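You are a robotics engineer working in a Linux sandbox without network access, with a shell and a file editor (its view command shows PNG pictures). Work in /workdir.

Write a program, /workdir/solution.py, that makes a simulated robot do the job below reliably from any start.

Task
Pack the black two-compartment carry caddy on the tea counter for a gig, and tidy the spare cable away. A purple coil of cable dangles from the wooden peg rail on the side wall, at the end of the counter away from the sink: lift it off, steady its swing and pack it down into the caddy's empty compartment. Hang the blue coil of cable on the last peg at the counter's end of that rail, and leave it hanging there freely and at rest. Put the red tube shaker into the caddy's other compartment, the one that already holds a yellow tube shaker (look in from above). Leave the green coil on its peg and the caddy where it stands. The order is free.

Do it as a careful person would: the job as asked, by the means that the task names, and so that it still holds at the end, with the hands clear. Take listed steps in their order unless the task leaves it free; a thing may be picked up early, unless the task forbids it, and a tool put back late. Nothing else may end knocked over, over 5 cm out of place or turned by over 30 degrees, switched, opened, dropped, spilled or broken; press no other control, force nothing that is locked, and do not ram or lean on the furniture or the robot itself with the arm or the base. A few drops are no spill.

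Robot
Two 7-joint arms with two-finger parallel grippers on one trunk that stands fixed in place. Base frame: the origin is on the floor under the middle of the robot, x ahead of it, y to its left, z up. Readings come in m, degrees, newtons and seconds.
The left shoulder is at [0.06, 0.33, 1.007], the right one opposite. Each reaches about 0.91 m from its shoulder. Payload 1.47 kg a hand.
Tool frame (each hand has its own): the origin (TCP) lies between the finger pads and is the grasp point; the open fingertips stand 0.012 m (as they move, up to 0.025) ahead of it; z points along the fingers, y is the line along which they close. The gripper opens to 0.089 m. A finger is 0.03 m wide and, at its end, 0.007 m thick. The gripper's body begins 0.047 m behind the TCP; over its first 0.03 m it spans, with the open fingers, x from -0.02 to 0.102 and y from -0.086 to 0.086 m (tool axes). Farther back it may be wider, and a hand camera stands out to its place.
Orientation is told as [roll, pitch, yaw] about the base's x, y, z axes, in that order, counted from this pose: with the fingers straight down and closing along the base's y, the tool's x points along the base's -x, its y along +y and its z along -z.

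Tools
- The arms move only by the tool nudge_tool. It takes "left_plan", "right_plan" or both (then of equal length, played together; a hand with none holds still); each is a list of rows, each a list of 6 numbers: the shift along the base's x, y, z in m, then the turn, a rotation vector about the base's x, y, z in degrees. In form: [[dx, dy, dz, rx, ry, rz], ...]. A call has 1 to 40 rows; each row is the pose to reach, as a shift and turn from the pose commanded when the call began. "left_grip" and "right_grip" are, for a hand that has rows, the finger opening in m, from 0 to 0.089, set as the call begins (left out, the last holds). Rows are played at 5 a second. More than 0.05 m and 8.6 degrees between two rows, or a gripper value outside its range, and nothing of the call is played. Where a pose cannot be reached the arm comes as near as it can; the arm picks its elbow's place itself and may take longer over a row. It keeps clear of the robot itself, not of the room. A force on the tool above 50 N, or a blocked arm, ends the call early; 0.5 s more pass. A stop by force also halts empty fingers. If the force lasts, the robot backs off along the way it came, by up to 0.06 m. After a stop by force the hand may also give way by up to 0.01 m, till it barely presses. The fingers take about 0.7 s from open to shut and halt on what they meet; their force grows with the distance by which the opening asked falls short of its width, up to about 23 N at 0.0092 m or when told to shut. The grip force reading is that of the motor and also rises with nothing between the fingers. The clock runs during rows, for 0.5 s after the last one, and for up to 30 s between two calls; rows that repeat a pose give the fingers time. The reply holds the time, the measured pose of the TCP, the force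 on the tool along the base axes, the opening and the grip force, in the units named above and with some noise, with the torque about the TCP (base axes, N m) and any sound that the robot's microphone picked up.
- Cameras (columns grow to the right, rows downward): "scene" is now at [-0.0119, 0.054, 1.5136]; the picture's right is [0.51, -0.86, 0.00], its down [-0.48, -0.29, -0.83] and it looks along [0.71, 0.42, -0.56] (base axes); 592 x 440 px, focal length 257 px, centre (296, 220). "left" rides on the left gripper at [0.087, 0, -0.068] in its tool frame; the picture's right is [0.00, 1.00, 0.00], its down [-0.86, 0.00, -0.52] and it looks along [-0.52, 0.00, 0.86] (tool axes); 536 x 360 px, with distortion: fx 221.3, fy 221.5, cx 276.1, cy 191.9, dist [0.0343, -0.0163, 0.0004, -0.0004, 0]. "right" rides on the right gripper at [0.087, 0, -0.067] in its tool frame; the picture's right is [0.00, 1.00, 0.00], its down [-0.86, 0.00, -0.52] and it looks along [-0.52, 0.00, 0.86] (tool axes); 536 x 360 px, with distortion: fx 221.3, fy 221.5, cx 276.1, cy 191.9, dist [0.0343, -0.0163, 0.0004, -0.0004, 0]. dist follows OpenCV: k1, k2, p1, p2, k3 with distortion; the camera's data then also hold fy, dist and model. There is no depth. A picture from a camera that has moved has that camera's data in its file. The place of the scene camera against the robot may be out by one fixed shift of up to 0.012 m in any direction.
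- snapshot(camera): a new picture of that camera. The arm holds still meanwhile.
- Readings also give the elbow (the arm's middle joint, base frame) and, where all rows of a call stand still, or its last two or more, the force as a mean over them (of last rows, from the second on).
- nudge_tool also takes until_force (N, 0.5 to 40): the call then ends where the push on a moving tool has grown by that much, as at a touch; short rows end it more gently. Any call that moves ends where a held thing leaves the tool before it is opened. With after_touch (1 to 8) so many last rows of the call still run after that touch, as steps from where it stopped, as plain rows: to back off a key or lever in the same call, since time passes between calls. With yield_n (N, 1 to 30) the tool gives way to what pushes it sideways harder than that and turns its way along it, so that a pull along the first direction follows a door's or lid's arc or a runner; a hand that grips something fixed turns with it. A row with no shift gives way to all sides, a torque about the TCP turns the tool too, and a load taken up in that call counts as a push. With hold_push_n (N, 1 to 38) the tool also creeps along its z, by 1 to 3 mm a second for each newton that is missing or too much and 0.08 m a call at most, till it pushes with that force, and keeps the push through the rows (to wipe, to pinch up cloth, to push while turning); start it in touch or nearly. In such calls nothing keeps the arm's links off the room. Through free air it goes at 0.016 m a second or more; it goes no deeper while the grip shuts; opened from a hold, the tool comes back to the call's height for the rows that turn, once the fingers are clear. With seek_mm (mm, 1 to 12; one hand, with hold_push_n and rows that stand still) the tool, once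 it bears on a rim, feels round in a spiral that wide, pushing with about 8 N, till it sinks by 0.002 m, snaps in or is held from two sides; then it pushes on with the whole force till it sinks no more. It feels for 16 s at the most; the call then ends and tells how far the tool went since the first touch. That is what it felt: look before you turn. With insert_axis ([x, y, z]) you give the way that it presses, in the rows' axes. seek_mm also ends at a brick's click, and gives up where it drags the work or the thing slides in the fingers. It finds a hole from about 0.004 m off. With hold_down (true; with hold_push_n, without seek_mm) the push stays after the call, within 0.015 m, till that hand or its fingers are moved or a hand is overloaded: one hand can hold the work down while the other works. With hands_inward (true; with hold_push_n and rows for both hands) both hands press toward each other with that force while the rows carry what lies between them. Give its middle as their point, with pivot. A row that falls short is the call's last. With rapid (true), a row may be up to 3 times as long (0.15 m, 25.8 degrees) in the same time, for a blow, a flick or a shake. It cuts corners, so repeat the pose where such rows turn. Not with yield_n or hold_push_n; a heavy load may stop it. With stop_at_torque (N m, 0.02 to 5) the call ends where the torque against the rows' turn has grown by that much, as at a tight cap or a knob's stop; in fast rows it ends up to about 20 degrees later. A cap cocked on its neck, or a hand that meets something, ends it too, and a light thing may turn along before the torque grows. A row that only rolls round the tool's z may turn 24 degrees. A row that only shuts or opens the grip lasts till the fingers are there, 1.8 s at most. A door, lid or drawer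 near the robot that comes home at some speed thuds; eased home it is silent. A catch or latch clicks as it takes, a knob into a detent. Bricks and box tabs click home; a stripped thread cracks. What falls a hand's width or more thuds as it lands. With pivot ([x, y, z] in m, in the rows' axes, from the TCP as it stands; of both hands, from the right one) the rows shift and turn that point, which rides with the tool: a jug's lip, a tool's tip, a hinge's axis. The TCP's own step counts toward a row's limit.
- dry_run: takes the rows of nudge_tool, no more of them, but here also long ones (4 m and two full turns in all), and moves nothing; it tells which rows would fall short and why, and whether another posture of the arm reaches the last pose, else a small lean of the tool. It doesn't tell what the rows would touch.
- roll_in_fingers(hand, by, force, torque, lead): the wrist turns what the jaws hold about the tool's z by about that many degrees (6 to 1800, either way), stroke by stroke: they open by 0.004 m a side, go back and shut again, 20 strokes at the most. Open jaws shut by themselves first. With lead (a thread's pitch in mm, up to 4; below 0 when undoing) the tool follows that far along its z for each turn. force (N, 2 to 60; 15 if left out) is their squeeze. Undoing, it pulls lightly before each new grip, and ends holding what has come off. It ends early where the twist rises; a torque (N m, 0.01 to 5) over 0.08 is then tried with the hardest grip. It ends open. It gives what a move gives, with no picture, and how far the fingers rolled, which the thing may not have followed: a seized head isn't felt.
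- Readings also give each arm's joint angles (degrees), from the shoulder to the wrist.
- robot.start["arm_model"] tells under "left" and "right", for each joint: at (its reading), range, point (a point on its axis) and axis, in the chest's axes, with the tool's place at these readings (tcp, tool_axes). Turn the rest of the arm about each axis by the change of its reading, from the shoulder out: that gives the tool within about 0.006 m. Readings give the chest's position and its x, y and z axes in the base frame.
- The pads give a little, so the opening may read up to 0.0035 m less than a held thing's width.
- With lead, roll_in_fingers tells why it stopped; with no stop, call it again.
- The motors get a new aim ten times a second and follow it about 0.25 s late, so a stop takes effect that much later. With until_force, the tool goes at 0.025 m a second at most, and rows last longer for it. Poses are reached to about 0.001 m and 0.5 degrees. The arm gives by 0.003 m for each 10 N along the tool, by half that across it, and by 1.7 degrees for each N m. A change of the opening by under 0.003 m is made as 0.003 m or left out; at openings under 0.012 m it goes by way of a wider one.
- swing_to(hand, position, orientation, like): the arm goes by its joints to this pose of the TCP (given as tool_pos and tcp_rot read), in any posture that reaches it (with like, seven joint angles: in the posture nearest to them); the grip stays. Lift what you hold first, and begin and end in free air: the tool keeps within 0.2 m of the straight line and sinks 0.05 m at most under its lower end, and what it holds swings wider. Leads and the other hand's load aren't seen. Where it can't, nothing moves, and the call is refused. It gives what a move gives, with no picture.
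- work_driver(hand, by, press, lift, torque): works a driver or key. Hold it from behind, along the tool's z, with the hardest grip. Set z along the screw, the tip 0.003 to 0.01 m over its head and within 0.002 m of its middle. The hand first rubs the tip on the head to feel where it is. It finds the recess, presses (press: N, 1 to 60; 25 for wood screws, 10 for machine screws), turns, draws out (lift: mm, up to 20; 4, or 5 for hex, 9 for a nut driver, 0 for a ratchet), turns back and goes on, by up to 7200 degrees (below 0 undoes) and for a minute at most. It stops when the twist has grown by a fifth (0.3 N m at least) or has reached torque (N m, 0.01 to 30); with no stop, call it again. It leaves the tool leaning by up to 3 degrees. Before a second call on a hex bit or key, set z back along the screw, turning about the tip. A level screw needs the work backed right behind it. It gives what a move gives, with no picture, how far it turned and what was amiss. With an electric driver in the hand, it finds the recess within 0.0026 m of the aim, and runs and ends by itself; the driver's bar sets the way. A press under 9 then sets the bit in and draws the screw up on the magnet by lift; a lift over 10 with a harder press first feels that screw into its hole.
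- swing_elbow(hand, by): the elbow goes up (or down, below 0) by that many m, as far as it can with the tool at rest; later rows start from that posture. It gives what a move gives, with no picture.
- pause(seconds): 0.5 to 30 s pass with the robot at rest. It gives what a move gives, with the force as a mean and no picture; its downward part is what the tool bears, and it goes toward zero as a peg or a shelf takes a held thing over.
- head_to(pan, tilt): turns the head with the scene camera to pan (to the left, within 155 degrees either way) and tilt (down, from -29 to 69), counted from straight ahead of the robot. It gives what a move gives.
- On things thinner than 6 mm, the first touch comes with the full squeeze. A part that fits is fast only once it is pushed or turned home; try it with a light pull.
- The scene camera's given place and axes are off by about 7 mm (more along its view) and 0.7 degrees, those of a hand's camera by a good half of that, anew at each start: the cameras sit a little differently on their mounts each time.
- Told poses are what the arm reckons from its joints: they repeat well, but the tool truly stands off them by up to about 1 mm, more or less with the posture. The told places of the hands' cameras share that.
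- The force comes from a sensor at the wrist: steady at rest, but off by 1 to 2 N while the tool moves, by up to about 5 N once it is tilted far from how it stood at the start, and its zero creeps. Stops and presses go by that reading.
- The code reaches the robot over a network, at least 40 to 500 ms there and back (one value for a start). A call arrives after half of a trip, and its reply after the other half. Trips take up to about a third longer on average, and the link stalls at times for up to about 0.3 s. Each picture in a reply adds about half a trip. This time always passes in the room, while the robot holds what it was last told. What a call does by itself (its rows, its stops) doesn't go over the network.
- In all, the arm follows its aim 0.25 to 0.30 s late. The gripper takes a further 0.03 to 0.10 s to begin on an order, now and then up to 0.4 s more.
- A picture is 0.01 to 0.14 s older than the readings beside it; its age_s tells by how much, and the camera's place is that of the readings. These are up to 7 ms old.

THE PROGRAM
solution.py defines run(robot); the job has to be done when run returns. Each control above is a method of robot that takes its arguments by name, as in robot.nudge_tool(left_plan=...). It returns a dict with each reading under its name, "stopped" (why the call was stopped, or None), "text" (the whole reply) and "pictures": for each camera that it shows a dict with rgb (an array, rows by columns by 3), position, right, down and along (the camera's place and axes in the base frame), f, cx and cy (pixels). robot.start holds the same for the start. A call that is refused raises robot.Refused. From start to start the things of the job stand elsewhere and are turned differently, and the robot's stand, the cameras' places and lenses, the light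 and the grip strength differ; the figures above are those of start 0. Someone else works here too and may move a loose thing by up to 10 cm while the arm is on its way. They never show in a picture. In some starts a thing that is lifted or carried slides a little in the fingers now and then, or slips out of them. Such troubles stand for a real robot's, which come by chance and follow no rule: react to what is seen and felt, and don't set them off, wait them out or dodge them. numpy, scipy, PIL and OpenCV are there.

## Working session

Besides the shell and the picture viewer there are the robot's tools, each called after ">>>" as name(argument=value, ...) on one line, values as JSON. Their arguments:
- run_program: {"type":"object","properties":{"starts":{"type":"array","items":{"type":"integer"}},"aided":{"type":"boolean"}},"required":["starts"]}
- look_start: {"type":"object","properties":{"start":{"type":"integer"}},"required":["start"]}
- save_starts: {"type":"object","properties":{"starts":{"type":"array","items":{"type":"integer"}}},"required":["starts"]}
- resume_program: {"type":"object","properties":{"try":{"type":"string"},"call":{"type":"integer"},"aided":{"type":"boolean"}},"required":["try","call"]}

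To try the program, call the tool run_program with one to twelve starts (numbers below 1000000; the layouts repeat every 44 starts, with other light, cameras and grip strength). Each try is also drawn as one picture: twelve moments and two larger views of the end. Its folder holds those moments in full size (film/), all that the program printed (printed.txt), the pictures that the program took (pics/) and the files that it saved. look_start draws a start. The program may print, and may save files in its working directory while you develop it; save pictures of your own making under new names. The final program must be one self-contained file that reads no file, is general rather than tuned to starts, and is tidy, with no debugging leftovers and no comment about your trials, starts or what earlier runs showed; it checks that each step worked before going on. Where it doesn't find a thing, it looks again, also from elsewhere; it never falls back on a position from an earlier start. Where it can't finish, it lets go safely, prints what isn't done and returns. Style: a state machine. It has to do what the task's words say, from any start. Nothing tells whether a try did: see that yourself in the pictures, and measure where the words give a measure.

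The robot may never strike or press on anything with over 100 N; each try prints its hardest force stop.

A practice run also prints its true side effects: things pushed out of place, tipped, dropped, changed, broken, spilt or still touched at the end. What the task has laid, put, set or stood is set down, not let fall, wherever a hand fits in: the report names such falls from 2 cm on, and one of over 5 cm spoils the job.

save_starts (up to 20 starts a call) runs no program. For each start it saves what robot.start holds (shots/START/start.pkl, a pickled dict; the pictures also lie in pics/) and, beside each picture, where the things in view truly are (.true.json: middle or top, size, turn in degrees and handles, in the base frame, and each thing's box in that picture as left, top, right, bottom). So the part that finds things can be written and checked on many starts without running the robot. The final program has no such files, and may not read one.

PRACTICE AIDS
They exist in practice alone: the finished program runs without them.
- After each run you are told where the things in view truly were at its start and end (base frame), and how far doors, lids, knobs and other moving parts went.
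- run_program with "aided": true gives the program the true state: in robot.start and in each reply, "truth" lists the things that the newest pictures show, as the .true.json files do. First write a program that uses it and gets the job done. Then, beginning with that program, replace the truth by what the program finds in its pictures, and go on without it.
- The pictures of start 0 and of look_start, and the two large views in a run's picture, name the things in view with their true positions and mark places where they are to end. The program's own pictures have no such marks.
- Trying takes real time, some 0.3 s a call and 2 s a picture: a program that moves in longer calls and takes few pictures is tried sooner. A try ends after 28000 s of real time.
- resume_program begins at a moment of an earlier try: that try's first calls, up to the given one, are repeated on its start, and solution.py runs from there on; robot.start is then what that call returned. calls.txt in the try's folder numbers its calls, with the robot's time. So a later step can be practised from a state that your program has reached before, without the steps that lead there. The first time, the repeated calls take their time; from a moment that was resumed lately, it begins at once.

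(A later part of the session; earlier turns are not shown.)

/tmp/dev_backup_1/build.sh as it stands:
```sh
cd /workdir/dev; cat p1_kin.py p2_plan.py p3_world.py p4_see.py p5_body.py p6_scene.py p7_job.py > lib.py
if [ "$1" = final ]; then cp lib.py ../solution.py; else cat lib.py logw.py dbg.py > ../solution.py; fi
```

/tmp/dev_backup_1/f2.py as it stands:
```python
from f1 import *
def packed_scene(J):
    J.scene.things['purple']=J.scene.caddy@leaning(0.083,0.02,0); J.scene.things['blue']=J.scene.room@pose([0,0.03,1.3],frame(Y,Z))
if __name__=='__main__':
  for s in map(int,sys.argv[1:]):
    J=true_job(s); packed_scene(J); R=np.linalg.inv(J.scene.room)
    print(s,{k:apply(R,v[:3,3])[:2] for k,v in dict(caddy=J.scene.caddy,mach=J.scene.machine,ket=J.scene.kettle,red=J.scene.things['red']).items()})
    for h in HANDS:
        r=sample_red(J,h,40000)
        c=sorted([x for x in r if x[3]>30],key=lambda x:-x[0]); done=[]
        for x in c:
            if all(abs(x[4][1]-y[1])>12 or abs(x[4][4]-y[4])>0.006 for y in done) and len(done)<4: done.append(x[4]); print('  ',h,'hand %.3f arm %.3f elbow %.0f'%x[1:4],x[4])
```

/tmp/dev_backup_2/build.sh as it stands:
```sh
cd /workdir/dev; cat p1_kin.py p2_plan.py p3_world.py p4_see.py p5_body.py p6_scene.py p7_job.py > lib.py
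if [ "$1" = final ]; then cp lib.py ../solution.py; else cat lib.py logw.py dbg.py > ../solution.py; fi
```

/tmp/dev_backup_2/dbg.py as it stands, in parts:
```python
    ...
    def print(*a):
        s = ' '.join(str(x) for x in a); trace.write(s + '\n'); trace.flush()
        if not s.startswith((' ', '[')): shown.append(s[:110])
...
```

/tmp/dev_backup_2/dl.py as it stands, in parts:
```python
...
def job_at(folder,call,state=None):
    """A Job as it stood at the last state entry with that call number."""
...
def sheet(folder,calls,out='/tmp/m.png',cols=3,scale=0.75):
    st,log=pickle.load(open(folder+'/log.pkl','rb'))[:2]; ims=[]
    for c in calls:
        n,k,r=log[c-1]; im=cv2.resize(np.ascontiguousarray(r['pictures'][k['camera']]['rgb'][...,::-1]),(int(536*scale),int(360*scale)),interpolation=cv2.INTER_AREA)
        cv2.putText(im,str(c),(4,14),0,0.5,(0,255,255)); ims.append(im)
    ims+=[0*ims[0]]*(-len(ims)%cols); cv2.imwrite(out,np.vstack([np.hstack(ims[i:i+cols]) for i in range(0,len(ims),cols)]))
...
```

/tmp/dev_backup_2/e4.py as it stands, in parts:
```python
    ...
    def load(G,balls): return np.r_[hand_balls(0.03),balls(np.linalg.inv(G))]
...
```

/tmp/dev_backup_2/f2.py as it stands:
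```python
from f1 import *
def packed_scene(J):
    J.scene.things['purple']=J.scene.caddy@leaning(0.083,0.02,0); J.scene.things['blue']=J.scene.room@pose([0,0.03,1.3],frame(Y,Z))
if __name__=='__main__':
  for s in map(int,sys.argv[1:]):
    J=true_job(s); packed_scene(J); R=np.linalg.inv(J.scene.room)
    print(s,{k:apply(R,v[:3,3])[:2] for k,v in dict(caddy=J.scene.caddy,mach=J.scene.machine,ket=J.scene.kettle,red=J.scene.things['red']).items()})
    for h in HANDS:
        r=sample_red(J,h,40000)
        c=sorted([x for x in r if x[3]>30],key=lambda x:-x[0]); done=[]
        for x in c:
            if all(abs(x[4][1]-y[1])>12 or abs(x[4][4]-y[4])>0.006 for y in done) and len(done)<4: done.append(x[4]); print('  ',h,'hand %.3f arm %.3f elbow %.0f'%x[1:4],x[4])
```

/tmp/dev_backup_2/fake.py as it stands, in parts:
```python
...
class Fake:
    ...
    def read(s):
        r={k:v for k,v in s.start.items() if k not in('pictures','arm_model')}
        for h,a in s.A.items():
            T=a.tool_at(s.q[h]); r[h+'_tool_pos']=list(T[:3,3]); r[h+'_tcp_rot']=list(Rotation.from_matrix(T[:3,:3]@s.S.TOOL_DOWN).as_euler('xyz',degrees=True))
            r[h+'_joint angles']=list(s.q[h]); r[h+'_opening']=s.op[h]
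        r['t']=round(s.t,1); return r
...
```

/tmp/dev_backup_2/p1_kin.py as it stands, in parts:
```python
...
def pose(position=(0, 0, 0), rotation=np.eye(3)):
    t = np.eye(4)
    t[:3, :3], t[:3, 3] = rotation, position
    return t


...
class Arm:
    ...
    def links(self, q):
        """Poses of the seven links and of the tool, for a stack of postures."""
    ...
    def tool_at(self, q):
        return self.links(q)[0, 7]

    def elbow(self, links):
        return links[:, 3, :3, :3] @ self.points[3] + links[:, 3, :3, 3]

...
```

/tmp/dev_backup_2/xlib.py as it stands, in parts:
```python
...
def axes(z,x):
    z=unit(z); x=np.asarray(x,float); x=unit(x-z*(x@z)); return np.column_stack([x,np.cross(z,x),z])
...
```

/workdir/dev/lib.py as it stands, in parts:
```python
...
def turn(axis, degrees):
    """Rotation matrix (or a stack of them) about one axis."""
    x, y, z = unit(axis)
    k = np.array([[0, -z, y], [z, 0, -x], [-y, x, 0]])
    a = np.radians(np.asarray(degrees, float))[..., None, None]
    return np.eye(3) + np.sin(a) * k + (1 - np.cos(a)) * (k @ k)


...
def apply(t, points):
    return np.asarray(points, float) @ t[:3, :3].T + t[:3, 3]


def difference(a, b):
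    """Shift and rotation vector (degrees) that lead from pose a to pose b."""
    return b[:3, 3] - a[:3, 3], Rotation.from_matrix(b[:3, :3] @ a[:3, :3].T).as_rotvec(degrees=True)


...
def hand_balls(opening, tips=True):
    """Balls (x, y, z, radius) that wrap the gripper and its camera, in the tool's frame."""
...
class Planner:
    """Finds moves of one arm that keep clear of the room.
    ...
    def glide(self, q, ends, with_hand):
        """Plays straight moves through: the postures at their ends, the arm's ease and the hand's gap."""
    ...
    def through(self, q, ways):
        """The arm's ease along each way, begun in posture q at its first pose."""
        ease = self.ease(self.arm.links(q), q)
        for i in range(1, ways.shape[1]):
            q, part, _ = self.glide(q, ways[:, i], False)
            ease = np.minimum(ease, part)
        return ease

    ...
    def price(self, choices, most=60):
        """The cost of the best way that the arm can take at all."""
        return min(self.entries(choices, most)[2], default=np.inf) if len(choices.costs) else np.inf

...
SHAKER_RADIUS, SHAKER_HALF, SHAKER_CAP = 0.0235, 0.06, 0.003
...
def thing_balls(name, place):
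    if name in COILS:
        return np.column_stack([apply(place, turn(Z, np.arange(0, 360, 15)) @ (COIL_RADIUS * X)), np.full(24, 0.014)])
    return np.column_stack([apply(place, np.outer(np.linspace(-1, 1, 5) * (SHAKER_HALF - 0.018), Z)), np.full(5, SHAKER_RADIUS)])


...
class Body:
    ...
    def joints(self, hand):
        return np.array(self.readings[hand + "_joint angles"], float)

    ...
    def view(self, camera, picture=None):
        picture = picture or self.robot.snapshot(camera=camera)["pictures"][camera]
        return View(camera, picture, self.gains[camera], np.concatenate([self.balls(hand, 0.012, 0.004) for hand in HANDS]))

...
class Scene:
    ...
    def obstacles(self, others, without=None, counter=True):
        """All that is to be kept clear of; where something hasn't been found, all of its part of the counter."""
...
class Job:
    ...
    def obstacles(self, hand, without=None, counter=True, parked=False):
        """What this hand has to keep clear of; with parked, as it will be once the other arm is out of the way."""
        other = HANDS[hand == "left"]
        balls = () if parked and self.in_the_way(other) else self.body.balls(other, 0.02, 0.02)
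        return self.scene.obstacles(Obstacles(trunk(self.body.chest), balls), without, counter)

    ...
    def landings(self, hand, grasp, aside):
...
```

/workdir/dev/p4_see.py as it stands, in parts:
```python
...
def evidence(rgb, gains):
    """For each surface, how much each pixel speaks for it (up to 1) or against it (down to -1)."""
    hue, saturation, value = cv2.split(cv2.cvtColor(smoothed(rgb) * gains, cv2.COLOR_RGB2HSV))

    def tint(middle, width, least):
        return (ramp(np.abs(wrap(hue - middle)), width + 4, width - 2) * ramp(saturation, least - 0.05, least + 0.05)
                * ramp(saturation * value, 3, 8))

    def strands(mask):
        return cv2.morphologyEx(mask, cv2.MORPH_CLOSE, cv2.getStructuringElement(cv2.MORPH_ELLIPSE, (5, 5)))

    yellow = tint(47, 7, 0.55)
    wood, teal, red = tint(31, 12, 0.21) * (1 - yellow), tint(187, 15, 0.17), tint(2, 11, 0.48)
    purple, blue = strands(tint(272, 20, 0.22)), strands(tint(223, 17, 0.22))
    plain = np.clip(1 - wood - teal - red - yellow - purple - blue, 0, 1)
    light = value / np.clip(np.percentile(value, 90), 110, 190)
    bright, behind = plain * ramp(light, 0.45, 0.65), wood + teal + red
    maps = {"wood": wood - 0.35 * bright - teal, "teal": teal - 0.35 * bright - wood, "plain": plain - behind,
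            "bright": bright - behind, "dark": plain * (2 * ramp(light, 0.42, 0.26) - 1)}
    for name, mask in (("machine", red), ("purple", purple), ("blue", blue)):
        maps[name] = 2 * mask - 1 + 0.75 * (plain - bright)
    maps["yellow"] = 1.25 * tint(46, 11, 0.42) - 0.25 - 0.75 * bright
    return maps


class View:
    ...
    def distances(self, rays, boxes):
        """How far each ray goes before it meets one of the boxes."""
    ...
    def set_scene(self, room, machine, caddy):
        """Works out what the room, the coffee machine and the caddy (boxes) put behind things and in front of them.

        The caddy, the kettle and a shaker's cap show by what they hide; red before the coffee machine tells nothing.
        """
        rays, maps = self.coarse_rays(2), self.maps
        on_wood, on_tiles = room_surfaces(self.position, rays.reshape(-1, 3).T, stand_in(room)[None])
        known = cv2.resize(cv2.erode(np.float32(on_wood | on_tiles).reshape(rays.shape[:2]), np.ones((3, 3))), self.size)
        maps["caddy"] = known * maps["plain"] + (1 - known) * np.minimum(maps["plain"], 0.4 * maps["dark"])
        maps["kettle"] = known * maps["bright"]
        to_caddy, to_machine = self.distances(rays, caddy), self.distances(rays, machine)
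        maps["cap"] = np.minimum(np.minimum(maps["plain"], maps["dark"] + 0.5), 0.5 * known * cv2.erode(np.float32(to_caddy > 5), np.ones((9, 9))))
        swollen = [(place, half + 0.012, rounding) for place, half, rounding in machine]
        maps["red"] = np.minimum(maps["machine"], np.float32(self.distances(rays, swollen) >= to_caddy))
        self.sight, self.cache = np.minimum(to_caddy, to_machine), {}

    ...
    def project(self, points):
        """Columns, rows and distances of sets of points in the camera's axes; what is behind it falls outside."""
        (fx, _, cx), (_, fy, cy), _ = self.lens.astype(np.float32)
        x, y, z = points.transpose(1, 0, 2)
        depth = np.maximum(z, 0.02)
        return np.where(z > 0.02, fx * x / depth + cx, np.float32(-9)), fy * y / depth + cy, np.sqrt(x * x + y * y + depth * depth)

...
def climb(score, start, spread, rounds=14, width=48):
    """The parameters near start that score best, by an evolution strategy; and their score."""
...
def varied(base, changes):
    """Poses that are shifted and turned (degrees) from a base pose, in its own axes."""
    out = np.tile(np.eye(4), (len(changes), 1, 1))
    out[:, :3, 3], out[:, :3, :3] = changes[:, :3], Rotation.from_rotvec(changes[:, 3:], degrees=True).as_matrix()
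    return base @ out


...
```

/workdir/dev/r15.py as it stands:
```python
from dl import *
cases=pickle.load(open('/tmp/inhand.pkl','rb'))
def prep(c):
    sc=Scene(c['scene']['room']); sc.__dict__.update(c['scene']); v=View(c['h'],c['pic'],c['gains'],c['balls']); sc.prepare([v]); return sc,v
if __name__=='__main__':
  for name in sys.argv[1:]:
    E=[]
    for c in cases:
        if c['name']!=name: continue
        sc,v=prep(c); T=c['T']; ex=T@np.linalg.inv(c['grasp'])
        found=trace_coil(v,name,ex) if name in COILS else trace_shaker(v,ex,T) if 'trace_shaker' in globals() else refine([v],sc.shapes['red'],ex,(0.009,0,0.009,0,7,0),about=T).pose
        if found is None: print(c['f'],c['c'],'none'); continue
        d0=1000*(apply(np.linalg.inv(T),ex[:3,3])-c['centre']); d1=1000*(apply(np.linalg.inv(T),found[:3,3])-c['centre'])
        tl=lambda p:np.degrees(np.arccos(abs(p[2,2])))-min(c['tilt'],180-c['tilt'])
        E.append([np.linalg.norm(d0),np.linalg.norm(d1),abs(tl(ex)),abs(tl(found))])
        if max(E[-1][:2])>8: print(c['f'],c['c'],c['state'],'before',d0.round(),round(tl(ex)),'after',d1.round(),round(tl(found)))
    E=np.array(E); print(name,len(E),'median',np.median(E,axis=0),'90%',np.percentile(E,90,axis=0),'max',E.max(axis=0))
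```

```bash
cd /workdir/dev; cat >> p4_see.py <<'EOF'


def trace_shaker(view, guess, tool):
    """The pose of a held shaker whose red mantle covers the red in the picture best; None if it covers little.

    Between the pads it can only slide along them and turn about the line on which they close.
    """
    rim = turn(Z, np.arange(0, 360, 15)) @ (SHAKER_RADIUS * X)
    rims = np.concatenate([rim + (SHAKER_HALF - SHAKER_CAP) * Z, rim - (SHAKER_HALF - SHAKER_CAP) * Z]).T
    held, spread = np.linalg.inv(tool) @ guess, np.array([0.008, 0, 0.008, 0, 5, 0])
    red = cv2.resize(np.float32(view.free * view.maps["held"]), None, fx=0.5, fy=0.5, interpolation=cv2.INTER_AREA)

    def mantles(changes):
        poses = varied(tool, changes) @ held
        u, v, _ = view.project(np.float32(view.axes @ (poses[:, :3, :3] @ rims + poses[:, :3, 3:] - view.position[:, None])))
        for place, points in zip(poses, np.int32(8 * np.stack([u, v], axis=2) - 4)):
            mask, height = np.zeros(red.shape, np.uint8), (view.position - place[:3, 3]) @ place[:3, 2]
            cv2.fillConvexPoly(mask, cv2.convexHull(points), 1, shift=4)
            if abs(height) > SHAKER_HALF - SHAKER_CAP:
                cv2.fillConvexPoly(mask, points[:len(rim)] if height > 0 else points[len(rim):], 0, shift=4)
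            yield mask

    area = next(mantles(np.zeros((1, 6)))).sum() + 1.0

    def score(changes):
        covered = np.array([np.vdot(mask, red) for mask in mantles(changes)])
        return covered / area - 0.004 * np.sum((changes / (spread + 1e-9)) ** 2, axis=1)

    change, value = climb(score, np.zeros(6), spread, 12)
    return varied(tool, change[None])[0] @ held if value > 0.1 else None
EOF
python - <<'EOF'
def sub(f,a,b):
    s=open(f).read(); assert s.count(a)==1,(f,a,s.count(a)); open(f,'w').write(s.replace(a,b))
sub('p4_see.py','''        maps["red"] = np.minimum(maps["machine"], np.float32(self.distances(rays, swollen) >= to_caddy))
''','''        telling = np.float32(self.distances(rays, swollen) >= to_caddy)
        maps["red"], maps["held"] = np.minimum(maps["machine"], telling), np.minimum(maps["held"], 0.1 + telling)
''')
sub('p4_see.py','''    maps["yellow"] = ''','''    maps["held"] = 2 * tint(2, 14, 0.35) - 1
    maps["yellow"] = ''')
sub('r15.py',"np.arccos(abs(p[2,2]))","np.arccos(min(1,abs(p[2,2])))")
EOF
sh build.sh; python r15.py red
```

```text
012_start1 97 steady before [-4.  0. 18.] -1 after [-1.  0.  1.] 4
013_start0 93 carry before [-2. -0. -0.] 0 after [ 3. -0. -8.] 1
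013_start1 69 none
013_start1 72 none
013_start40 76 steady before [-15.  -1.  -9.] 0 after [-4. -1.  0.] 0
013_start40 80 carry before [-15.  -1.  -9.] 0 after [-4. -1. -0.] 0
014_start55 80 carry before [ 6. -0. -2.] 0 after [ 8. -0. -1.] 0
014_start57 77 steady before [ 3. -0. -4.] -1 after [ 5. -0. -7.] 1
014_start61 80 steady before [-14.  -0.  -8.] 0 after [-5. -0. -0.] 2
014_start61 83 carry before [-6.  0. -7.] 0 after [-4.  0.  0.] 0
014_start75 80 steady before [-8.  0.  1.] -1 after [-6.  0. -3.] 2
014_start75 83 carry before [-8.  0. -7.] -2 after [-2.  0. -8.] -1
014_start79 86 carry before [ 5. -1. -1.] 0 after [ 8. -1. -5.] 0
016_start116 89 none
016_start116 92 carry before [-1.  0. -1.] 0 after [-5.  0.  7.] 2
016_start116 119 carry before [-6.  0. 11.] 5 after [-9.  0. 11.] 2
016_start116 121 carry before [-7. -0. 10.] 7 after [-10.  -0.  12.] 3
016_start14 109 carry before [-3.  0. -0.] 0 after [  3.   0. -11.] 0
016_start14 111 steady before [ 6.  0. -6.] 7 after [  3.   0. -10.] 1
016_start14 114 steady before [ 6.  0. -6.] 7 after [  3.   0. -10.] 1
016_start14 118 carry before [ 7. -0. -6.] -7 after [-3. -0. -3.] -1
016_start14 120 carry before [ 7.  0. -6.] 5 after [-3.  0. -3.] -1
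016_start14 145 steady before [ 7. -0. -6.] 6 after [ 3. -0. -9.] 1
016_start14 148 steady before [ 7. -0. -6.] 6 after [ 3. -0. -9.] 1
016_start14 152 carry before [ 7.  0. -6.] -7 after [-4.  0. -3.] -2
016_start14 176 carry before [-2.  0. -0.] 0 after [ 2.  0. -9.] 1
016_start14 178 steady before [ 7.  0. -7.] 7 after [  3.   0. -10.] 1
016_start14 181 steady before [ 7.  0. -6.] 7 after [  3.   0. -10.] 1
016_start14 186 carry before [ 7. -0. -6.] -7 after [-3. -0. -4.] -1
016_start15 89 carry before [ 1. -0. -1.] 0 after [ 6. -0. -8.] 1
016_start15 91 carry before [ 1.  0. -1.] 0 after [ 6.  0. -8.] 1
016_start18 72 steady before [-8. -0.  4.] -1 after [-4. -0. -3.] 3
016_start18 76 carry before [ -5.  -0. -11.] 0 after [-2. -0. -4.] 0
016_start19 74 steady before [-17.   0.  -8.] -1 after [-7.  0. -2.] 1
016_start19 78 carry before [-6. -1. -8.] 1 after [-4. -1. -2.] 1
016_start22 89 steady before [ 0. -1. -3.] 0 after [ 9. -1. -5.] 4
016_start22 113 steady before [ 7.  1. -2.] 0 after [ 8.  1. -4.] 1
016_start4 178 steady before [ 3.  0. -9.] 0 after [-0.  0. -1.] 1
016_start4 182 carry before [ 3. -0. -9.] 0 after [ 0. -0. -0.] 1
016_start84 122 steady before [ 3. -1.  2.] 0 after [-6. -1. 12.] 1
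016_start84 126 carry before [ 3. -1.  2.] 0 after [ 8. -1. -2.] 1
red 96 median [4.901 5.294 0.255 0.921] 90% [ 9.876 10.099  6.133  3.526] max [18.615 15.51   7.122  4.761]
```

```bash
cd /workdir/dev; sed -i 's/np.minimum(maps\["held"\], 0.1 + telling)/np.minimum(maps["held"], telling)/' p4_see.py; sh build.sh; cat > r16.py <<'EOF'
from r15 import *
ims=[]
for a in sys.argv[1:]:
    f,n=a.split(':'); c=[c for c in cases if c['f']==f and c['c']==int(n)][0]; sc,v=prep(c); T=c['T']; ex=T@np.linalg.inv(c['grasp'])
    im=cv2.undistort(c['pic']['rgb'],v.lens,np.array(c['pic']['dist']))[...,::-1].copy(); m=v.free*v.maps['held']
    im[(np.abs(m)<0.2)]=(0.5*im[(np.abs(m)<0.2)]+[60,60,0]).astype(np.uint8)
    fd=trace_shaker(v,ex,T); tr=ex.copy(); tr[:3,3]=apply(T,c['centre'])
    for p,col in((tr,(0,255,0)),(fd,(0,255,255))):
        if p is None: continue
        for z in(0.057,-0.057):
            P=apply(p,turn(Z,np.arange(0,360,10))@(SHAKER_RADIUS*X)+z*Z); u,w,_=v.project(np.float32(v.axes@(P-v.position).T)[None]); cv2.polylines(im,[np.int32(np.c_[u[0],w[0]])],True,col,1)
    ims.append(im[:,68:468])
cv2.imwrite('/tmp/m.png',np.vstack([np.hstack(ims[:3]),np.hstack(ims[3:6])]))
EOF
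python r16.py 016_start14:109 016_start116:119 016_start84:122 013_start1:69 016_start22:89 014_start79:86; python r15.py red | tail -1
```

```text
red 93 median [5.017 5.419 0.259 0.934] 90% [ 9.957 10.104  6.209  3.518] max [18.615 15.51   7.122  4.761]
```

View /tmp/m.png

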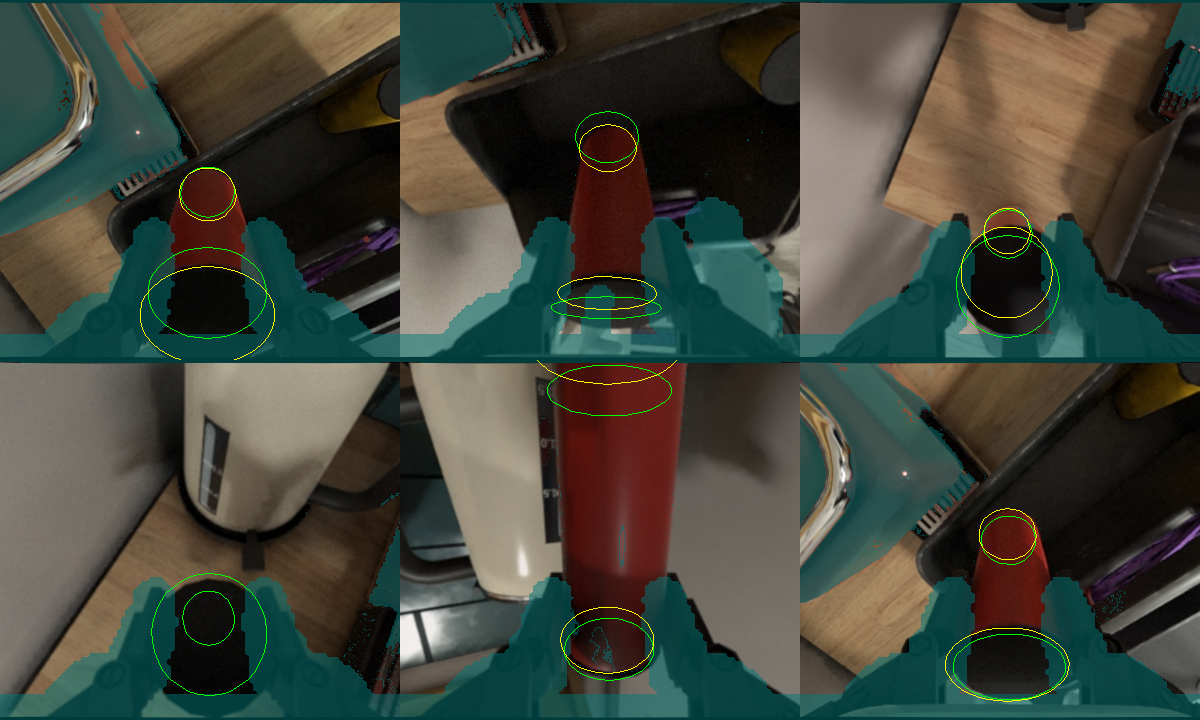

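```bash
cd /workdir; tr() { grep -v '^\[choose' runs/016_start$1/trace.txt | cut -c1-110 | sed -n "/$2/,\$p" | head -$3 | /usr/bin/tr '\n' ';' | sed 's/  */ /g'; echo; }; echo 100; tr 100 'plan red' 30; echo 22; tr 22 'plan red' 50; echo 21;  tr 21 'plan red' 22; echo 84; tr 84 'orient' 14; echo 4; tr 4 'plan blue' 70
```

```text
100

22

21

84

4
bash: /usr/bin/tr: No such file or directory
bash: /usr/bin/tr: No such file or directory
bash: /usr/bin/tr: No such file or directory
bash: /usr/bin/tr: No such file or directory
bash: /usr/bin/tr: No such file or directory
```

```bash
cd /workdir/dev; cat r9.py; python r9.py 016
```

```text
from dl import *
import glob
for f in sorted(sum([glob.glob('../runs/'+a+'*') for a in sys.argv[1:]],[])):
    st,log,states=pickle.load(open(f+'/log.pkl','rb')); s=int(f.split('start')[1])%44
    R=true_room(s); D=truths(f,s); out=[]; last=None
    for x in states:
        if x[5] and (last is None or not np.allclose(last,x[5]['room'])):
            last=x[5]['room']; out.append(np.round(err(R,last)[[0,1,3]],1).tolist())
    sc=[x for x in states if x[0]=='choose'][0][5]
    g=lambda k,v:'-' if v is None or k not in D else np.round(1000*(R[:3,:3].T@(v[:3,3]-D[k][:3,3]))[:2]).astype(int).tolist()
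    print(f[8:],[[round(a),round(b),c] for a,b,c in out[1:]],' '.join(f'{k[0]}{g(k,sc[k])}' for k in('caddy','machine','kettle','yellow')),'r',g('red',sc['things']['red']))
016_start100 [[0, 4, 0.3]] c[11, 3] m[5, 1] k[-4, -3] y[16, -5] r [13, -2]
016_start116 [[-10, -4, 0.5]] c[0, 3] m[-9, 7] k[-10, -6] y[1, -1] r [-2, -3]
016_start14 [[-1, 4, 0.1]] c[1, 2] m[-7, 2] k[-12, -8] y[0, -4] r [2, 4]
016_start15 [[-4, 1, 0.2]] c[5, 2] m[2, 4] k[0, -3] y[11, -3] r [6, 3]
016_start16 [[-1, 4, 0.4]] c[4, 5] m[0, 4] k[8, 5] y[6, 4] r [6, 9]
016_start18 [[-1, 0, 0.0]] c[-2, -2] m[-7, -2] k[0, -6] y[-2, -4] r [1, 0]
016_start19 [[3, -1, 0.1]] c[3, -2] m[1, -5] k[17, 3] y[9, -5] r [6, -1]
016_start21 [[3, 6, -0.5]] c[-3, -1] m[-13, 5] k[-21, -13] y[4, -2] r [0, -6]
016_start22 [[8, 7, -0.6]] c[4, -1] m[9, -7] k[-1, -8] y[10, -5] r [18, 7]
016_start4 [[1, -2, 0.1]] c[1, 1] m[2, 2] k[-5, -4] y[7, -1] r [7, 5]
016_start84 [[4, -2, 0.0]] c[5, -1] m[2, 2] k[-18, -8] y[15, -3] r [5, -2]
016_start93 [[-5, -4, 0.5]] c[1, 0] m[-3, 10] k- y[11, 2] r [2, 4]
```

```bash
cd /workdir; cat > dev/tr.py <<'EOF'
import sys,re
f,start,n=sys.argv[1],sys.argv[2],int(sys.argv[3])
L=[l.strip()[:110] for l in open('/workdir/runs/'+f+'/trace.txt') if not l.startswith('[choose')]
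i=next((k for k,l in enumerate(L) if start in l),0)
print(f,'; '.join(re.sub(r'\s+',' ',re.sub(r' t=\d+ call','',l)) for l in L[i:i+n]))
EOF
python dev/tr.py 016_start100 'plan red' 30; python dev/tr.py 016_start22 'plan red' 60; python dev/tr.py 016_start21 'plan red' 22;  python dev/tr.py 016_start84 orient 14; python dev/tr.py 016_start4 'plan blue' 75
```

```text
016_start100 plan red None inf; detour 1.81 inf None left; no arm reaches the red thing with a grasp that is of use; [search 72]; [plan 83]; plan red None inf; detour 1.81 5.67 right left; [approach 87]; approach [-14. 2. 0.]; approach (red): the right arm can't work there; [recover 93]; [plan 96]; plan red None inf; detour 2.31 inf None left; no arm reaches the red thing with a grasp that is of use; [inspect 96]; caddy [-1. -0. 0.] -0.0 0.75 1.0; [finish 102]; not done: the red shaker isn't in the yellow shaker's compartment
016_start22 plan red None inf; detour 0.18 2.25 right right; [approach 74]; approach [-17. 10. 0.]; approach [-2. 1. 0.]; [take 81]; there 0.69 0.94; width 0.0481; [steady 87]; in hand [ 9. 0. -4.] [0. 7. 0.]; [carry 90]; in hand [3. 0. 0.] [0. 6. 0.]; [lower 93]; lower True 0.0026 0 [ 0.1 -0.1 0.8]; [release 95]; rest [ 1. 8. -3.] False; rest [0. 0. 0.] False; [plan 101]; plan red right 0.18; [approach 101]; approach [ 0. -3. 0.]; [take 105]; there 0.58 0.96; width 0.0481; [steady 111]; in hand [-1. 0. 5.] [ 0. 9. -0.]; [carry 114]; in hand [10. -0. -6.] [ 0. 1. -0.]; in hand [ 3. -0. -3.] [-0. -0. 0.]; [lower 121]; lower True 0.0043 -0.0 [0.1 0.1 0.2]; [release 124]; rest [-14. 28. -4.] True; rest [-0. -0. 0.] True; [inspect 132]; caddy [-0. -1. 0.] 1.0 0.72 0.99; [plan 138]; plan red None inf; detour 0.18 inf None right; no arm reaches the red thing with a grasp that is of use; [search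 138]; [inspect 143]; caddy [-0. -0. 0.] 1.0 0.74 0.94; [search 148]; the red thing wasn't found; [inspect 168]; [finish 173]; not done: the red shaker isn't in the yellow shaker's compartment
016_start21 plan red None inf; detour 2.12 inf None left; no arm reaches the red thing with a grasp that is of use; [search 61]; [plan 67]; plan red None inf; detour 2.12 0.26 left left; [approach 67]; approach [ 6. 13. 0.]; approach [-2. -0. 0.]; [take 73]; there 0.88 0.96; width 0.0476; [steady 79]; in hand [ 4. 0. -6.] [-0. -4. -0.]; caddy [ 0. -0. 0.] -0.0 0.77 1.0; [carry 82]; in hand [ 4. -0. -6.] [ 0. -3. -0.]; [lower 85]; lower True 0.0006 0 [ 0.4 0.9 -0.2]; [release 87]; rest [-4. 5. -1.] False
016_start84 [orient 0]; [survey 0]; caddy [-0. -2. 0.] 0.0 0.96 0.95; [plan 13]; plan purple None inf; detour 0.24 inf None left; no arm reaches the purple thing with a grasp that is of use; [search 13]; [plan 18]; plan purple left 0.73; [approach 18]; approach [-1. -4. -1.]; [take 22]; there 0.43 0.54
016_start4 plan blue right 0.0; [approach 37]; approach [-4. 2. 0.]; approach [ 0. -0. 0.]; [take 43]; there 0.4 0.66; width 0.0231; [steady 49]; in hand [-3. 6. 1.] [-1. -1. 0.]; [carry 51]; carry (blue): the right arm doesn't take the postures that were planned; [recover 59]; [steady 59]; in hand [-3. -2. 9.] [-3. -7. -0.]; [carry 61]; carry (blue): the right arm doesn't take the postures that were planned; [recover 69]; [steady 69]; in hand [-3. -2. 9.] [-2. -7. 0.]; [carry 71]; in hand [-3. 6. 4.] [-3. -3. -0.]; [lower 74]; lower True 0.0131 0 [-0.1 0.1 -2.4]; lower True 0.0116 0 [ 0.1 0.3 -2.5]; [release 77]; rest [ -1. 9. -12.] False; rest [0. 0. 0.] False; [plan 83]; plan blue right 0.0; [approach 83]; approach [-0. -0. 0.]; [take 86]; there 0.43 0.67; width 0.0229; [steady 92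]; in hand [-0. 5. 5.] [-2. -6. -0.]; [carry 94]; carry (blue): the right arm doesn't take the postures that were planned; [recover 102]; [steady 102]; in hand [4. 6. 4.] [-0. -7. 0.]; [carry 104]; carry (blue): the right arm doesn't take the postures that were planned; [recover 112]; [steady 112]; in hand [3. 6. 4.] [-1. -7. -0.]; [carry 114]; in hand [5. 6. 5.] [ 0. -6. 0.]; [lower 117]; lower True 0.0054 0 [ 0.4 0.5 -2.5]; [release 119]; rest [-7. -2. -5.] False; rest [0. 0. 0.] False; [plan 125]; plan blue right 0.0; [approach 125]; approach [ 0. -0. 0.]; [take 128]; there 0.43 0.67; width 0.0229; [steady 134]; in hand [0. 6. 6.] [-3. -6. 0.]; [carry 136]; in hand [-0. 5. 5.] [-2. -7. 0.]; [lower 141]; lower True 0.0012 0 [-1.7 0.6 -1.6]; [release 143]; rest [5. 3. 1.] True; rest [-0. -0. -0.] True; [plan 149]; plan red None inf; detour 0.09 3.19 right right; [approach 149]; approach [-24. -1. 0.]; approach [9. 2. 0.]
```

```bash
cd /workdir/dev; python - <<'EOF'
from dl import *
f='../runs/016_start4'; st,log,states=pickle.load(open(f+'/log.pkl','rb')); h='right'
J,_=job_at(f,51,'carry'); arm=J.body.arms[h]; q=J.body.joints(h); print(q)
for i in range(51,60):
    n,k,r=log[i]
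    if n=='snapshot': continue
    q1=np.array(r[h+'_joint angles'])
    if n=='nudge_tool':
        row=np.array(k[h+'_plan'][-1]); T=arm.tool_at(q); E=pose(T[:3,3]+row[:3],Rotation.from_rotvec(row[3:],degrees=True).as_matrix()@T[:3,:3])
        pl=Planner(arm,J.obstacles(h,'blue'),hand_balls(0.02)); qq,ease,gap=pl.glide(q[None],E[None],True)
        print(i+1,row.round(2),q1,'pred',qq[0].round(),ease)
    else: print(i+1,n,k,q1,'elbow dz',r[h+'_elbow'][2]-arm.elbow(arm.links(q))[0,2], r['text'][-200:].split('\n')[-1])
    q=q1
EOF
sed -n 60,177p p1_kin.py
```

```text
[ 24.9  36.3 -10.3  60.6   5.8  83.5 150.6]
52 [ -0.08   0.01   0.28  53.08 -32.59  -7.66] [ 21.5 -11.5  -8.2 104.   50.9  45.9 133.5] pred [ 21. -11.  -8. 104.  51.  46. 133.] [0.066]
53 [-0.06  0.04  0.07 11.34 -3.39  1.46] [ 24.6 -19.7  -5.2 107.7  60.4  41.  134. ] pred [ 25. -20.  -5. 108.  60.  41. 135.] [0.08]
54 [-0.03  0.03  0.03  7.84 -2.29 -4.95] [ 26.8 -23.4   2.1 111.9  66.5  25.7 136.7] pred [ 27. -23.   2. 112.  67.  26. 136.] [0.08]
55 [-0.02  0.03  0.02  3.36 -0.18  2.87] [ 29.  -22.3   3.9 109.   69.6  24.7 137. ] pred [ 29. -22.   4. 109.  69.  25. 138.] [0.08]
56 [-0.   -0.    0.01  4.23  1.79 -2.15] [ 29.4 -23.5   5.1 110.2  72.8  20.6 138.7] pred [ 30. -23.   5. 110.  73.  21. 138.] [0.08]
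57 [-0.    0.    0.    0.25 -2.55 -2.44] [ 30.  -23.7   7.1 110.7  74.5  15.2 136.4] pred [ 30. -24.   7. 111.  75.  15. 136.] [0.08]
58 [ 0.    0.   -0.    1.71 -0.02 -2.8 ] [ 31.5 -22.7   7.9 110.7  79.3   9.7 132.9] pred [ 31. -23.   8. 111.  78.  10. 134.] [0.08]
59 [ 0.    0.    0.    0.28 -0.83 -1.99] [ 32.  -21.6   8.9 109.8  80.8   6.4 131.1] pred [ 32. -22.   9. 110.  81.   6. 131.] [0.08]
60 pause {'seconds': 1.0} [ 32.  -21.6   8.9 109.8  80.8   6.4 131.1] elbow dz -0.000326034065276648 head pan, tilt: [-26.8, 33.0]

def wrap(degrees):
    return (degrees + 180.0) % 360.0 - 180.0


# -------------------------------------------------------------- kinematics

class Arm:
    """Forward and inverse kinematics of one arm, from the robot's own arm model."""

    def __init__(self, name, model, chest):
        self.name = name
        self.limits = np.array(model["range"], float)
        points, axes = np.array(model["point"], float), unit(model["axis"])
        tool = pose(model["tcp"], Rotation.from_matrix(np.array(model["tool_axes"]).T).as_matrix())
        for i, reading in enumerate(model["at"]):
            r = turn(axes[i], -reading)
            back = pose(points[i] - r @ points[i], r)
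            points[i + 1:], axes[i + 1:] = apply(back, points[i + 1:]), axes[i + 1:] @ r.T
            tool = back @ tool
        self.mount = chest @ pose(points[1])
        self.axes = np.round(axes)
        self.points = (points - points[1]) * [1, 0, 1]
        self.tool = pose((tool[:3, 3] - points[1]) * [1, 0, 1], tool[:3, :3])
        self.side = self.axes[0, 2]

    @property
    def shoulder(self):
        return self.mount[:3, 3]

    def links(self, q):
        """Poses of the seven links and of the tool, for a stack of postures."""
        q = np.atleast_2d(q)
        out = np.empty((len(q), 8, 4, 4))
        t = self.mount
        step = np.tile(np.eye(4), (len(q), 1, 1))
        for i in range(7):
            r = turn(self.axes[i], q[:, i])
            step[:, :3, :3], step[:, :3, 3] = r, self.points[i] - r @ self.points[i]
            t = out[:, i] = t @ step
        out[:, 7] = t @ self.tool
        return out

    def tool_at(self, q):
        return self.links(q)[0, 7]

    def elbow(self, links):
        return links[:, 3, :3, :3] @ self.points[3] + links[:, 3, :3, 3]

    def jacobian(self, links):
        axes = np.einsum("nkij,kj->nki", links[:, :7, :3, :3], self.axes)
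        points = np.einsum("nkij,kj->nki", links[:, :7, :3, :3], self.points) + links[:, :7, :3, 3]
        arms = links[:, 7:, :3, 3] - points
        return np.concatenate([np.cross(axes, arms), axes], axis=2).transpose(0, 2, 1)

    def slack(self, q):
        """Degrees that are left to the nearest joint limit."""
        return np.minimum(q - self.limits[:, 0], self.limits[:, 1] - q).min(axis=-1)

    def reserve(self, targets, elbow):
        """How much farther than these tool poses the arm reaches with its elbow at this angle."""
        span = np.linalg.norm(self.points[3] + turn(self.axes[3], elbow) @ (self.points[5] - self.points[3]))
        wrist = (self.points[5] - self.tool[:3, 3]) @ self.tool[:3, :3]
        shoulder = np.einsum("...ji,...j->...i", targets[..., :3, :3], self.shoulder - targets[..., :3, 3])
        return span - np.hypot(np.linalg.norm(shoulder[..., :2], axis=-1) - np.linalg.norm(wrist[:2]), shoulder[..., 2] - wrist[2])

    def postures(self, targets, spacing=8.0):
        """All postures for a stack of tool poses, the last joint being sampled; and whose they are."""
        targets = np.linalg.inv(self.mount) @ np.reshape(targets, (-1, 4, 4))
        rolls = np.arange(-168.0, 169.0, spacing)
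        owner, q7 = np.repeat(np.arange(len(targets)), len(rolls)), np.tile(rolls, len(targets))
        r6 = targets[owner, :3, :3] @ self.tool[:3, :3].T @ turn(self.axes[6], -q7)
        wrist = targets[owner, :3, 3] + r6 @ (self.points[5] - self.tool[:3, 3])
        upper, fore = self.points[3], self.points[5] - self.points[3]
        span = np.linalg.norm(wrist, axis=1)
        a, b = upper @ fore, upper @ np.cross(self.axes[3], fore)
        cosine = (span ** 2 - upper @ upper - fore @ fore) / (2 * np.hypot(a, b))
        ok = np.abs(cosine) < 1
        owner, q7, r6, wrist, cosine = owner[ok], q7[ok], r6[ok], wrist[ok], cosine[ok]
        found = []
        for bend in (1, -1):
            q4 = np.degrees(np.arctan2(b, a) + bend * np.arccos(cosine)) % 360
            r4 = turn(self.axes[3], q4)
            u0, u = unit(upper + r4 @ fore), unit(wrist)
            v0, axis5, axis6 = np.cross(Y, u0), r4 @ self.axes[4], r6 @ self.axes[5]
            along = np.sum(axis6 * u, axis=1)
            across = axis6 - along[:, None] * u
            lean = -np.sum(axis5 * u0, axis=1) * along / (np.sum(axis5 * v0, axis=1) * np.linalg.norm(across, axis=1) + 1e-12)
            for swivel in (1, -1):
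                sine = swivel * np.sqrt(np.maximum(1 - lean ** 2, 0))
                v = lean[:, None] * unit(across) + sine[:, None] * np.cross(u, unit(across))
                r3 = np.stack([u, v, np.cross(u, v)], axis=2) @ np.stack([u0, v0, np.cross(u0, v0)], axis=1)
                r56 = (r3 @ r4).transpose(0, 2, 1) @ r6
                q5 = np.degrees(np.arctan2(-r56[:, 0, 1], r56[:, 1, 1])) * self.axes[4, 2]
                q6 = np.degrees(np.arctan2(-r56[:, 2, 0], r56[:, 2, 2])) * self.axes[5, 1]
                for s in (1, -1):
                    q1 = np.degrees(np.arctan2(s * r3[:, 1, 2], s * r3[:, 0, 2])) * self.axes[0, 2]
                    q2 = np.degrees(s * np.arccos(np.clip(r3[:, 2, 2], -1, 1))) * self.axes[1, 1]
                    q3 = np.degrees(np.arctan2(s * r3[:, 2, 1], -s * r3[:, 2, 0])) * self.axes[2, 2]
                    q = np.column_stack([q1, q2, q3, q4, q5, q6, q7])
                    ok = (np.abs(lean) < 1) & (self.slack(q) > 6)
                    found.append((q[ok], owner[ok]))
        return np.concatenate([f[0] for f in found]), np.concatenate([f[1] for f in found])

    def follow(self, q, targets, tries=5):
        """The postures nearest to q that reach the target poses, and what is missing (m)."""
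        q = np.array(np.atleast_2d(q), float)
        targets = np.broadcast_to(targets, (len(q), 4, 4))
        for attempt in range(tries + 1):
            links = self.links(q)
            spin = Rotation.from_matrix(targets[:, :3, :3] @ links[:, 7, :3, :3].transpose(0, 2, 1)).as_rotvec()
            error = np.hstack([targets[:, :3, 3] - links[:, 7, :3, 3], 0.3 * spin])
            missing = np.linalg.norm(error, axis=1)
            if attempt == tries or missing.max() < 2e-4:
                return q, missing
            j = self.jacobian(links) * np.array([1, 1, 1, 0.3, 0.3, 0.3])[:, None]
            jt = j.transpose(0, 2, 1)
            q += np.clip(np.degrees(jt @ np.linalg.solve(j @ jt + 1e-4 * np.eye(6), error[..., None]))[..., 0], -12, 12)
```

```bash
cd /workdir/dev; python - <<'EOF'
from dl import *
f='../runs/016_start4'; st,log,states=pickle.load(open(f+'/log.pkl','rb')); h='right'
J,_=job_at(f,51,'carry'); arm=J.body.arms[h]; J.holding=True
ch=J.landings(h,J.grasp,None); load=thing_balls('blue',np.linalg.inv(J.grasp))
pl=Planner(arm,J.obstacles(h,'blue'),np.concatenate([hand_balls(0.023),load]))
print(len(ch.costs),ch.costs.round(1),pl.price(ch))
for i in range(52,59):
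    q=np.array(log[i][2][h+'_joint angles']); T=arm.tool_at(q)
    ap=[np.linalg.norm(a)+np.linalg.norm(b)/300 for a,b in (difference(T,w[0]) for w in ch.ways)]; k=int(np.argmin(ap))
    qq=q[None]; out=[]
    for j in range(1,4):
        qq,e,_=pl.glide(qq,ch.ways[k][j][None],False); out.append((qq[0].round(),e.round(3)))
    print(i+1,k,round(min(ap),3),pl.through(q[None],ch.ways[k][None]),out)
print(apply(np.linalg.inv(J.scene.room),ch.ways[:,2,:3,3]))
EOF
```

```text
19 [0.  0.  0.  0.  0.  0.  0.1 0.1 0.2 0.2 0.4 0.4 0.4 0.4 0.5 0.5 0.5 0.5 0.5] 0.0
53 3 0.165 [-1.] [(array([ 39.,   2.,   8.,  87., 108.,  -2.,  86.]), array([-1.])), (array([ 39.,   2.,   6.,  89., 131.,   1.,  64.]), array([0.08])), (array([ 40., -16.,   4., 108., 130.,   3.,  66.]), array([0.08]))]
54 5 0.091 [0.08] [(array([ 36.,   2.,  10.,  88.,  91.,  -1., 118.]), array([0.08])), (array([ 35.,   2.,  10.,  88., 114.,   0.,  95.]), array([0.08])), (array([ 36., -16.,   7., 107., 115.,   3.,  96.]), array([0.08]))]
55 5 0.048 [0.08] [(array([ 36.,   2.,  10.,  88.,  91.,  -1., 118.]), array([0.08])), (array([ 35.,   2.,  10.,  88., 114.,   0.,  95.]), array([0.08])), (array([ 35., -16.,   7., 107., 115.,   3.,  97.]), array([0.08]))]
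56 5 0.041 [0.08] [(array([ 35.,   2.,  11.,  88.,  91.,  -1., 118.]), array([0.08])), (array([ 35.,   2.,  10.,  88., 114.,   0.,  95.]), array([0.08])), (array([ 35., -16.,   8., 107., 115.,   3.,  97.]), array([0.08]))]
57 5 0.035 [0.08] [(array([ 35.,   2.,  11.,  88.,  92.,  -1., 118.]), array([0.08])), (array([ 35.,   2.,  10.,  88., 114.,   0.,  95.]), array([0.08])), (array([ 35., -16.,   7., 107., 115.,   3.,  97.]), array([0.08]))]
58 5 0.017 [-1.] [(array([ 36.,   2.,  10.,  88.,  92.,  -1., 118.]), array([0.08])), (array([ 35.,   2.,  10.,  88., 113.,  -0.,  96.]), array([-1.])), (array([ 35., -16.,   7., 107., 115.,   3.,  97.]), array([0.08]))]
59 5 0.012 [-1.] [(array([ 36.,   2.,  10.,  88.,  92.,  -1., 118.]), array([0.08])), (array([ 35.,   2.,  10.,  88., 113.,  -0.,  96.]), array([-1.])), (array([ 35., -16.,   8., 107., 115.,   3.,  97.]), array([0.08]))]
[[ 0.083  0.007  1.322]
 [ 0.086  0.007  1.3  ]
 [ 0.074  0.007  1.343]
 [-0.083  0.007  1.322]
 [-0.086  0.007  1.3  ]
 [-0.074  0.007  1.343]
 [-0.083  0.007  1.278]
 [ 0.083  0.007  1.278]
 [ 0.074  0.007  1.257]
 [-0.074  0.007  1.257]
 [-0.061  0.007  1.239]
 [ 0.061  0.007  1.239]
 [-0.043  0.007  1.226]
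 [ 0.043  0.007  1.226]
 [-0.022  0.007  1.217]
 [ 0.022  0.007  1.217]
 [ 0.     0.007  1.214]
 [-0.061  0.007  1.361]
 [ 0.061  0.007  1.361]]
```

```bash
cd /workdir/dev; cat f1.py | head -30; python f2.py 12; python - <<'EOF'
from dl import *
sheet('../runs/016_start100',[c for c in range(84,103) if pickle.load(open('../runs/016_start100/log.pkl','rb'))[1][c-1][0]=='snapshot'][:3],scale=0.8)
EOF
```

```text
from dl import *
import glob
def last_job(f,state='plan',name=None,k=0):
    st,log,states=pickle.load(open(f+'/log.pkl','rb'))
    s=[s for s in states if s[0]==state and name in (None,s[2])][k]
    return job_at(f,s[1],state)[0]
def sample_red(J,hand,n=4000,opening=0.066,seed=0):
    rng=np.random.default_rng(seed); th=J.scene.things['red']; arm=J.body.arms[hand]
    P=np.c_[rng.uniform(0,360,n),rng.uniform(0,100,n),rng.choice([1,-1],n),rng.uniform(-0.002,0.06,n),rng.uniform(0,0.012,n)]
    tools=np.array([th@pose(rotation=turn(Z,s))@shaker_grasp(t,f,d)@pose(-b*Z) for s,t,f,d,b in P])
    ob=J.obstacles(hand,'red',True,True); hb=hand_balls(opening)
    gap=ob.gap(carried(tools,hb),hb[:,3]); ok=(gap>-0.005)&(arm.reserve(tools,5)>0)
    P,tools,gap=P[ok],tools[ok],gap[ok]
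    if not len(P): return []
    q,own=arm.postures(tools,6.0)
    if not len(q): return []
    L=arm.links(q); ag=ob.gap(arm_centres(arm,L)[:,3:],ARM_BALLS[3:,4])
    return [(min(gap[o],a),gap[o],a,qq[3],P[o]) for qq,o,a in zip(q,own,ag)]
if __name__=='__main__':
  for f in sys.argv[1:]:
    J=last_job('../runs/'+f,'plan','red'); R=np.linalg.inv(J.scene.room)
    print(f,{k:apply(R,v[:3,3])[:2] for k,v in dict(caddy=J.scene.caddy,mach=J.scene.machine,ket=J.scene.kettle,red=J.scene.things['red']).items() if v is not None},[apply(R,J.body.arms[h].shoulder)[:2] for h in HANDS])
    for h in HANDS:
        r=sample_red(J,h,12000)
        for lim in (10,20,33,45):
            c=sorted([x for x in r if x[3]>lim],key=lambda x:-x[0])
            if c: print('  ',h,'elbow>',lim,'hand %.3f arm %.3f elbow %.0f'%c[0][1:4],c[0][4])
12 {'caddy': array([ 0.213, -0.469]), 'mach': array([ 0.508, -0.349]), 'ket': array([ 0.528, -0.091]), 'red': array([ 0.41 , -0.454])}Traceback (most recent call last):
  File "/workdir/dev/f2.py", line 9, in <module>
    r=sample_red(J,h,40000)
  File "/workdir/dev/f1.py", line 10, in sample_red
    tools=np.array([th@pose(rotation=turn(Z,s))@shaker_grasp(t,f,d)@pose(-b*Z) for s,t,f,d,b in P])
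                                                ~~~~~~~~~~~~^^^^^^^
TypeError: shaker_grasp() missing 1 required positional argument: 'short'
```

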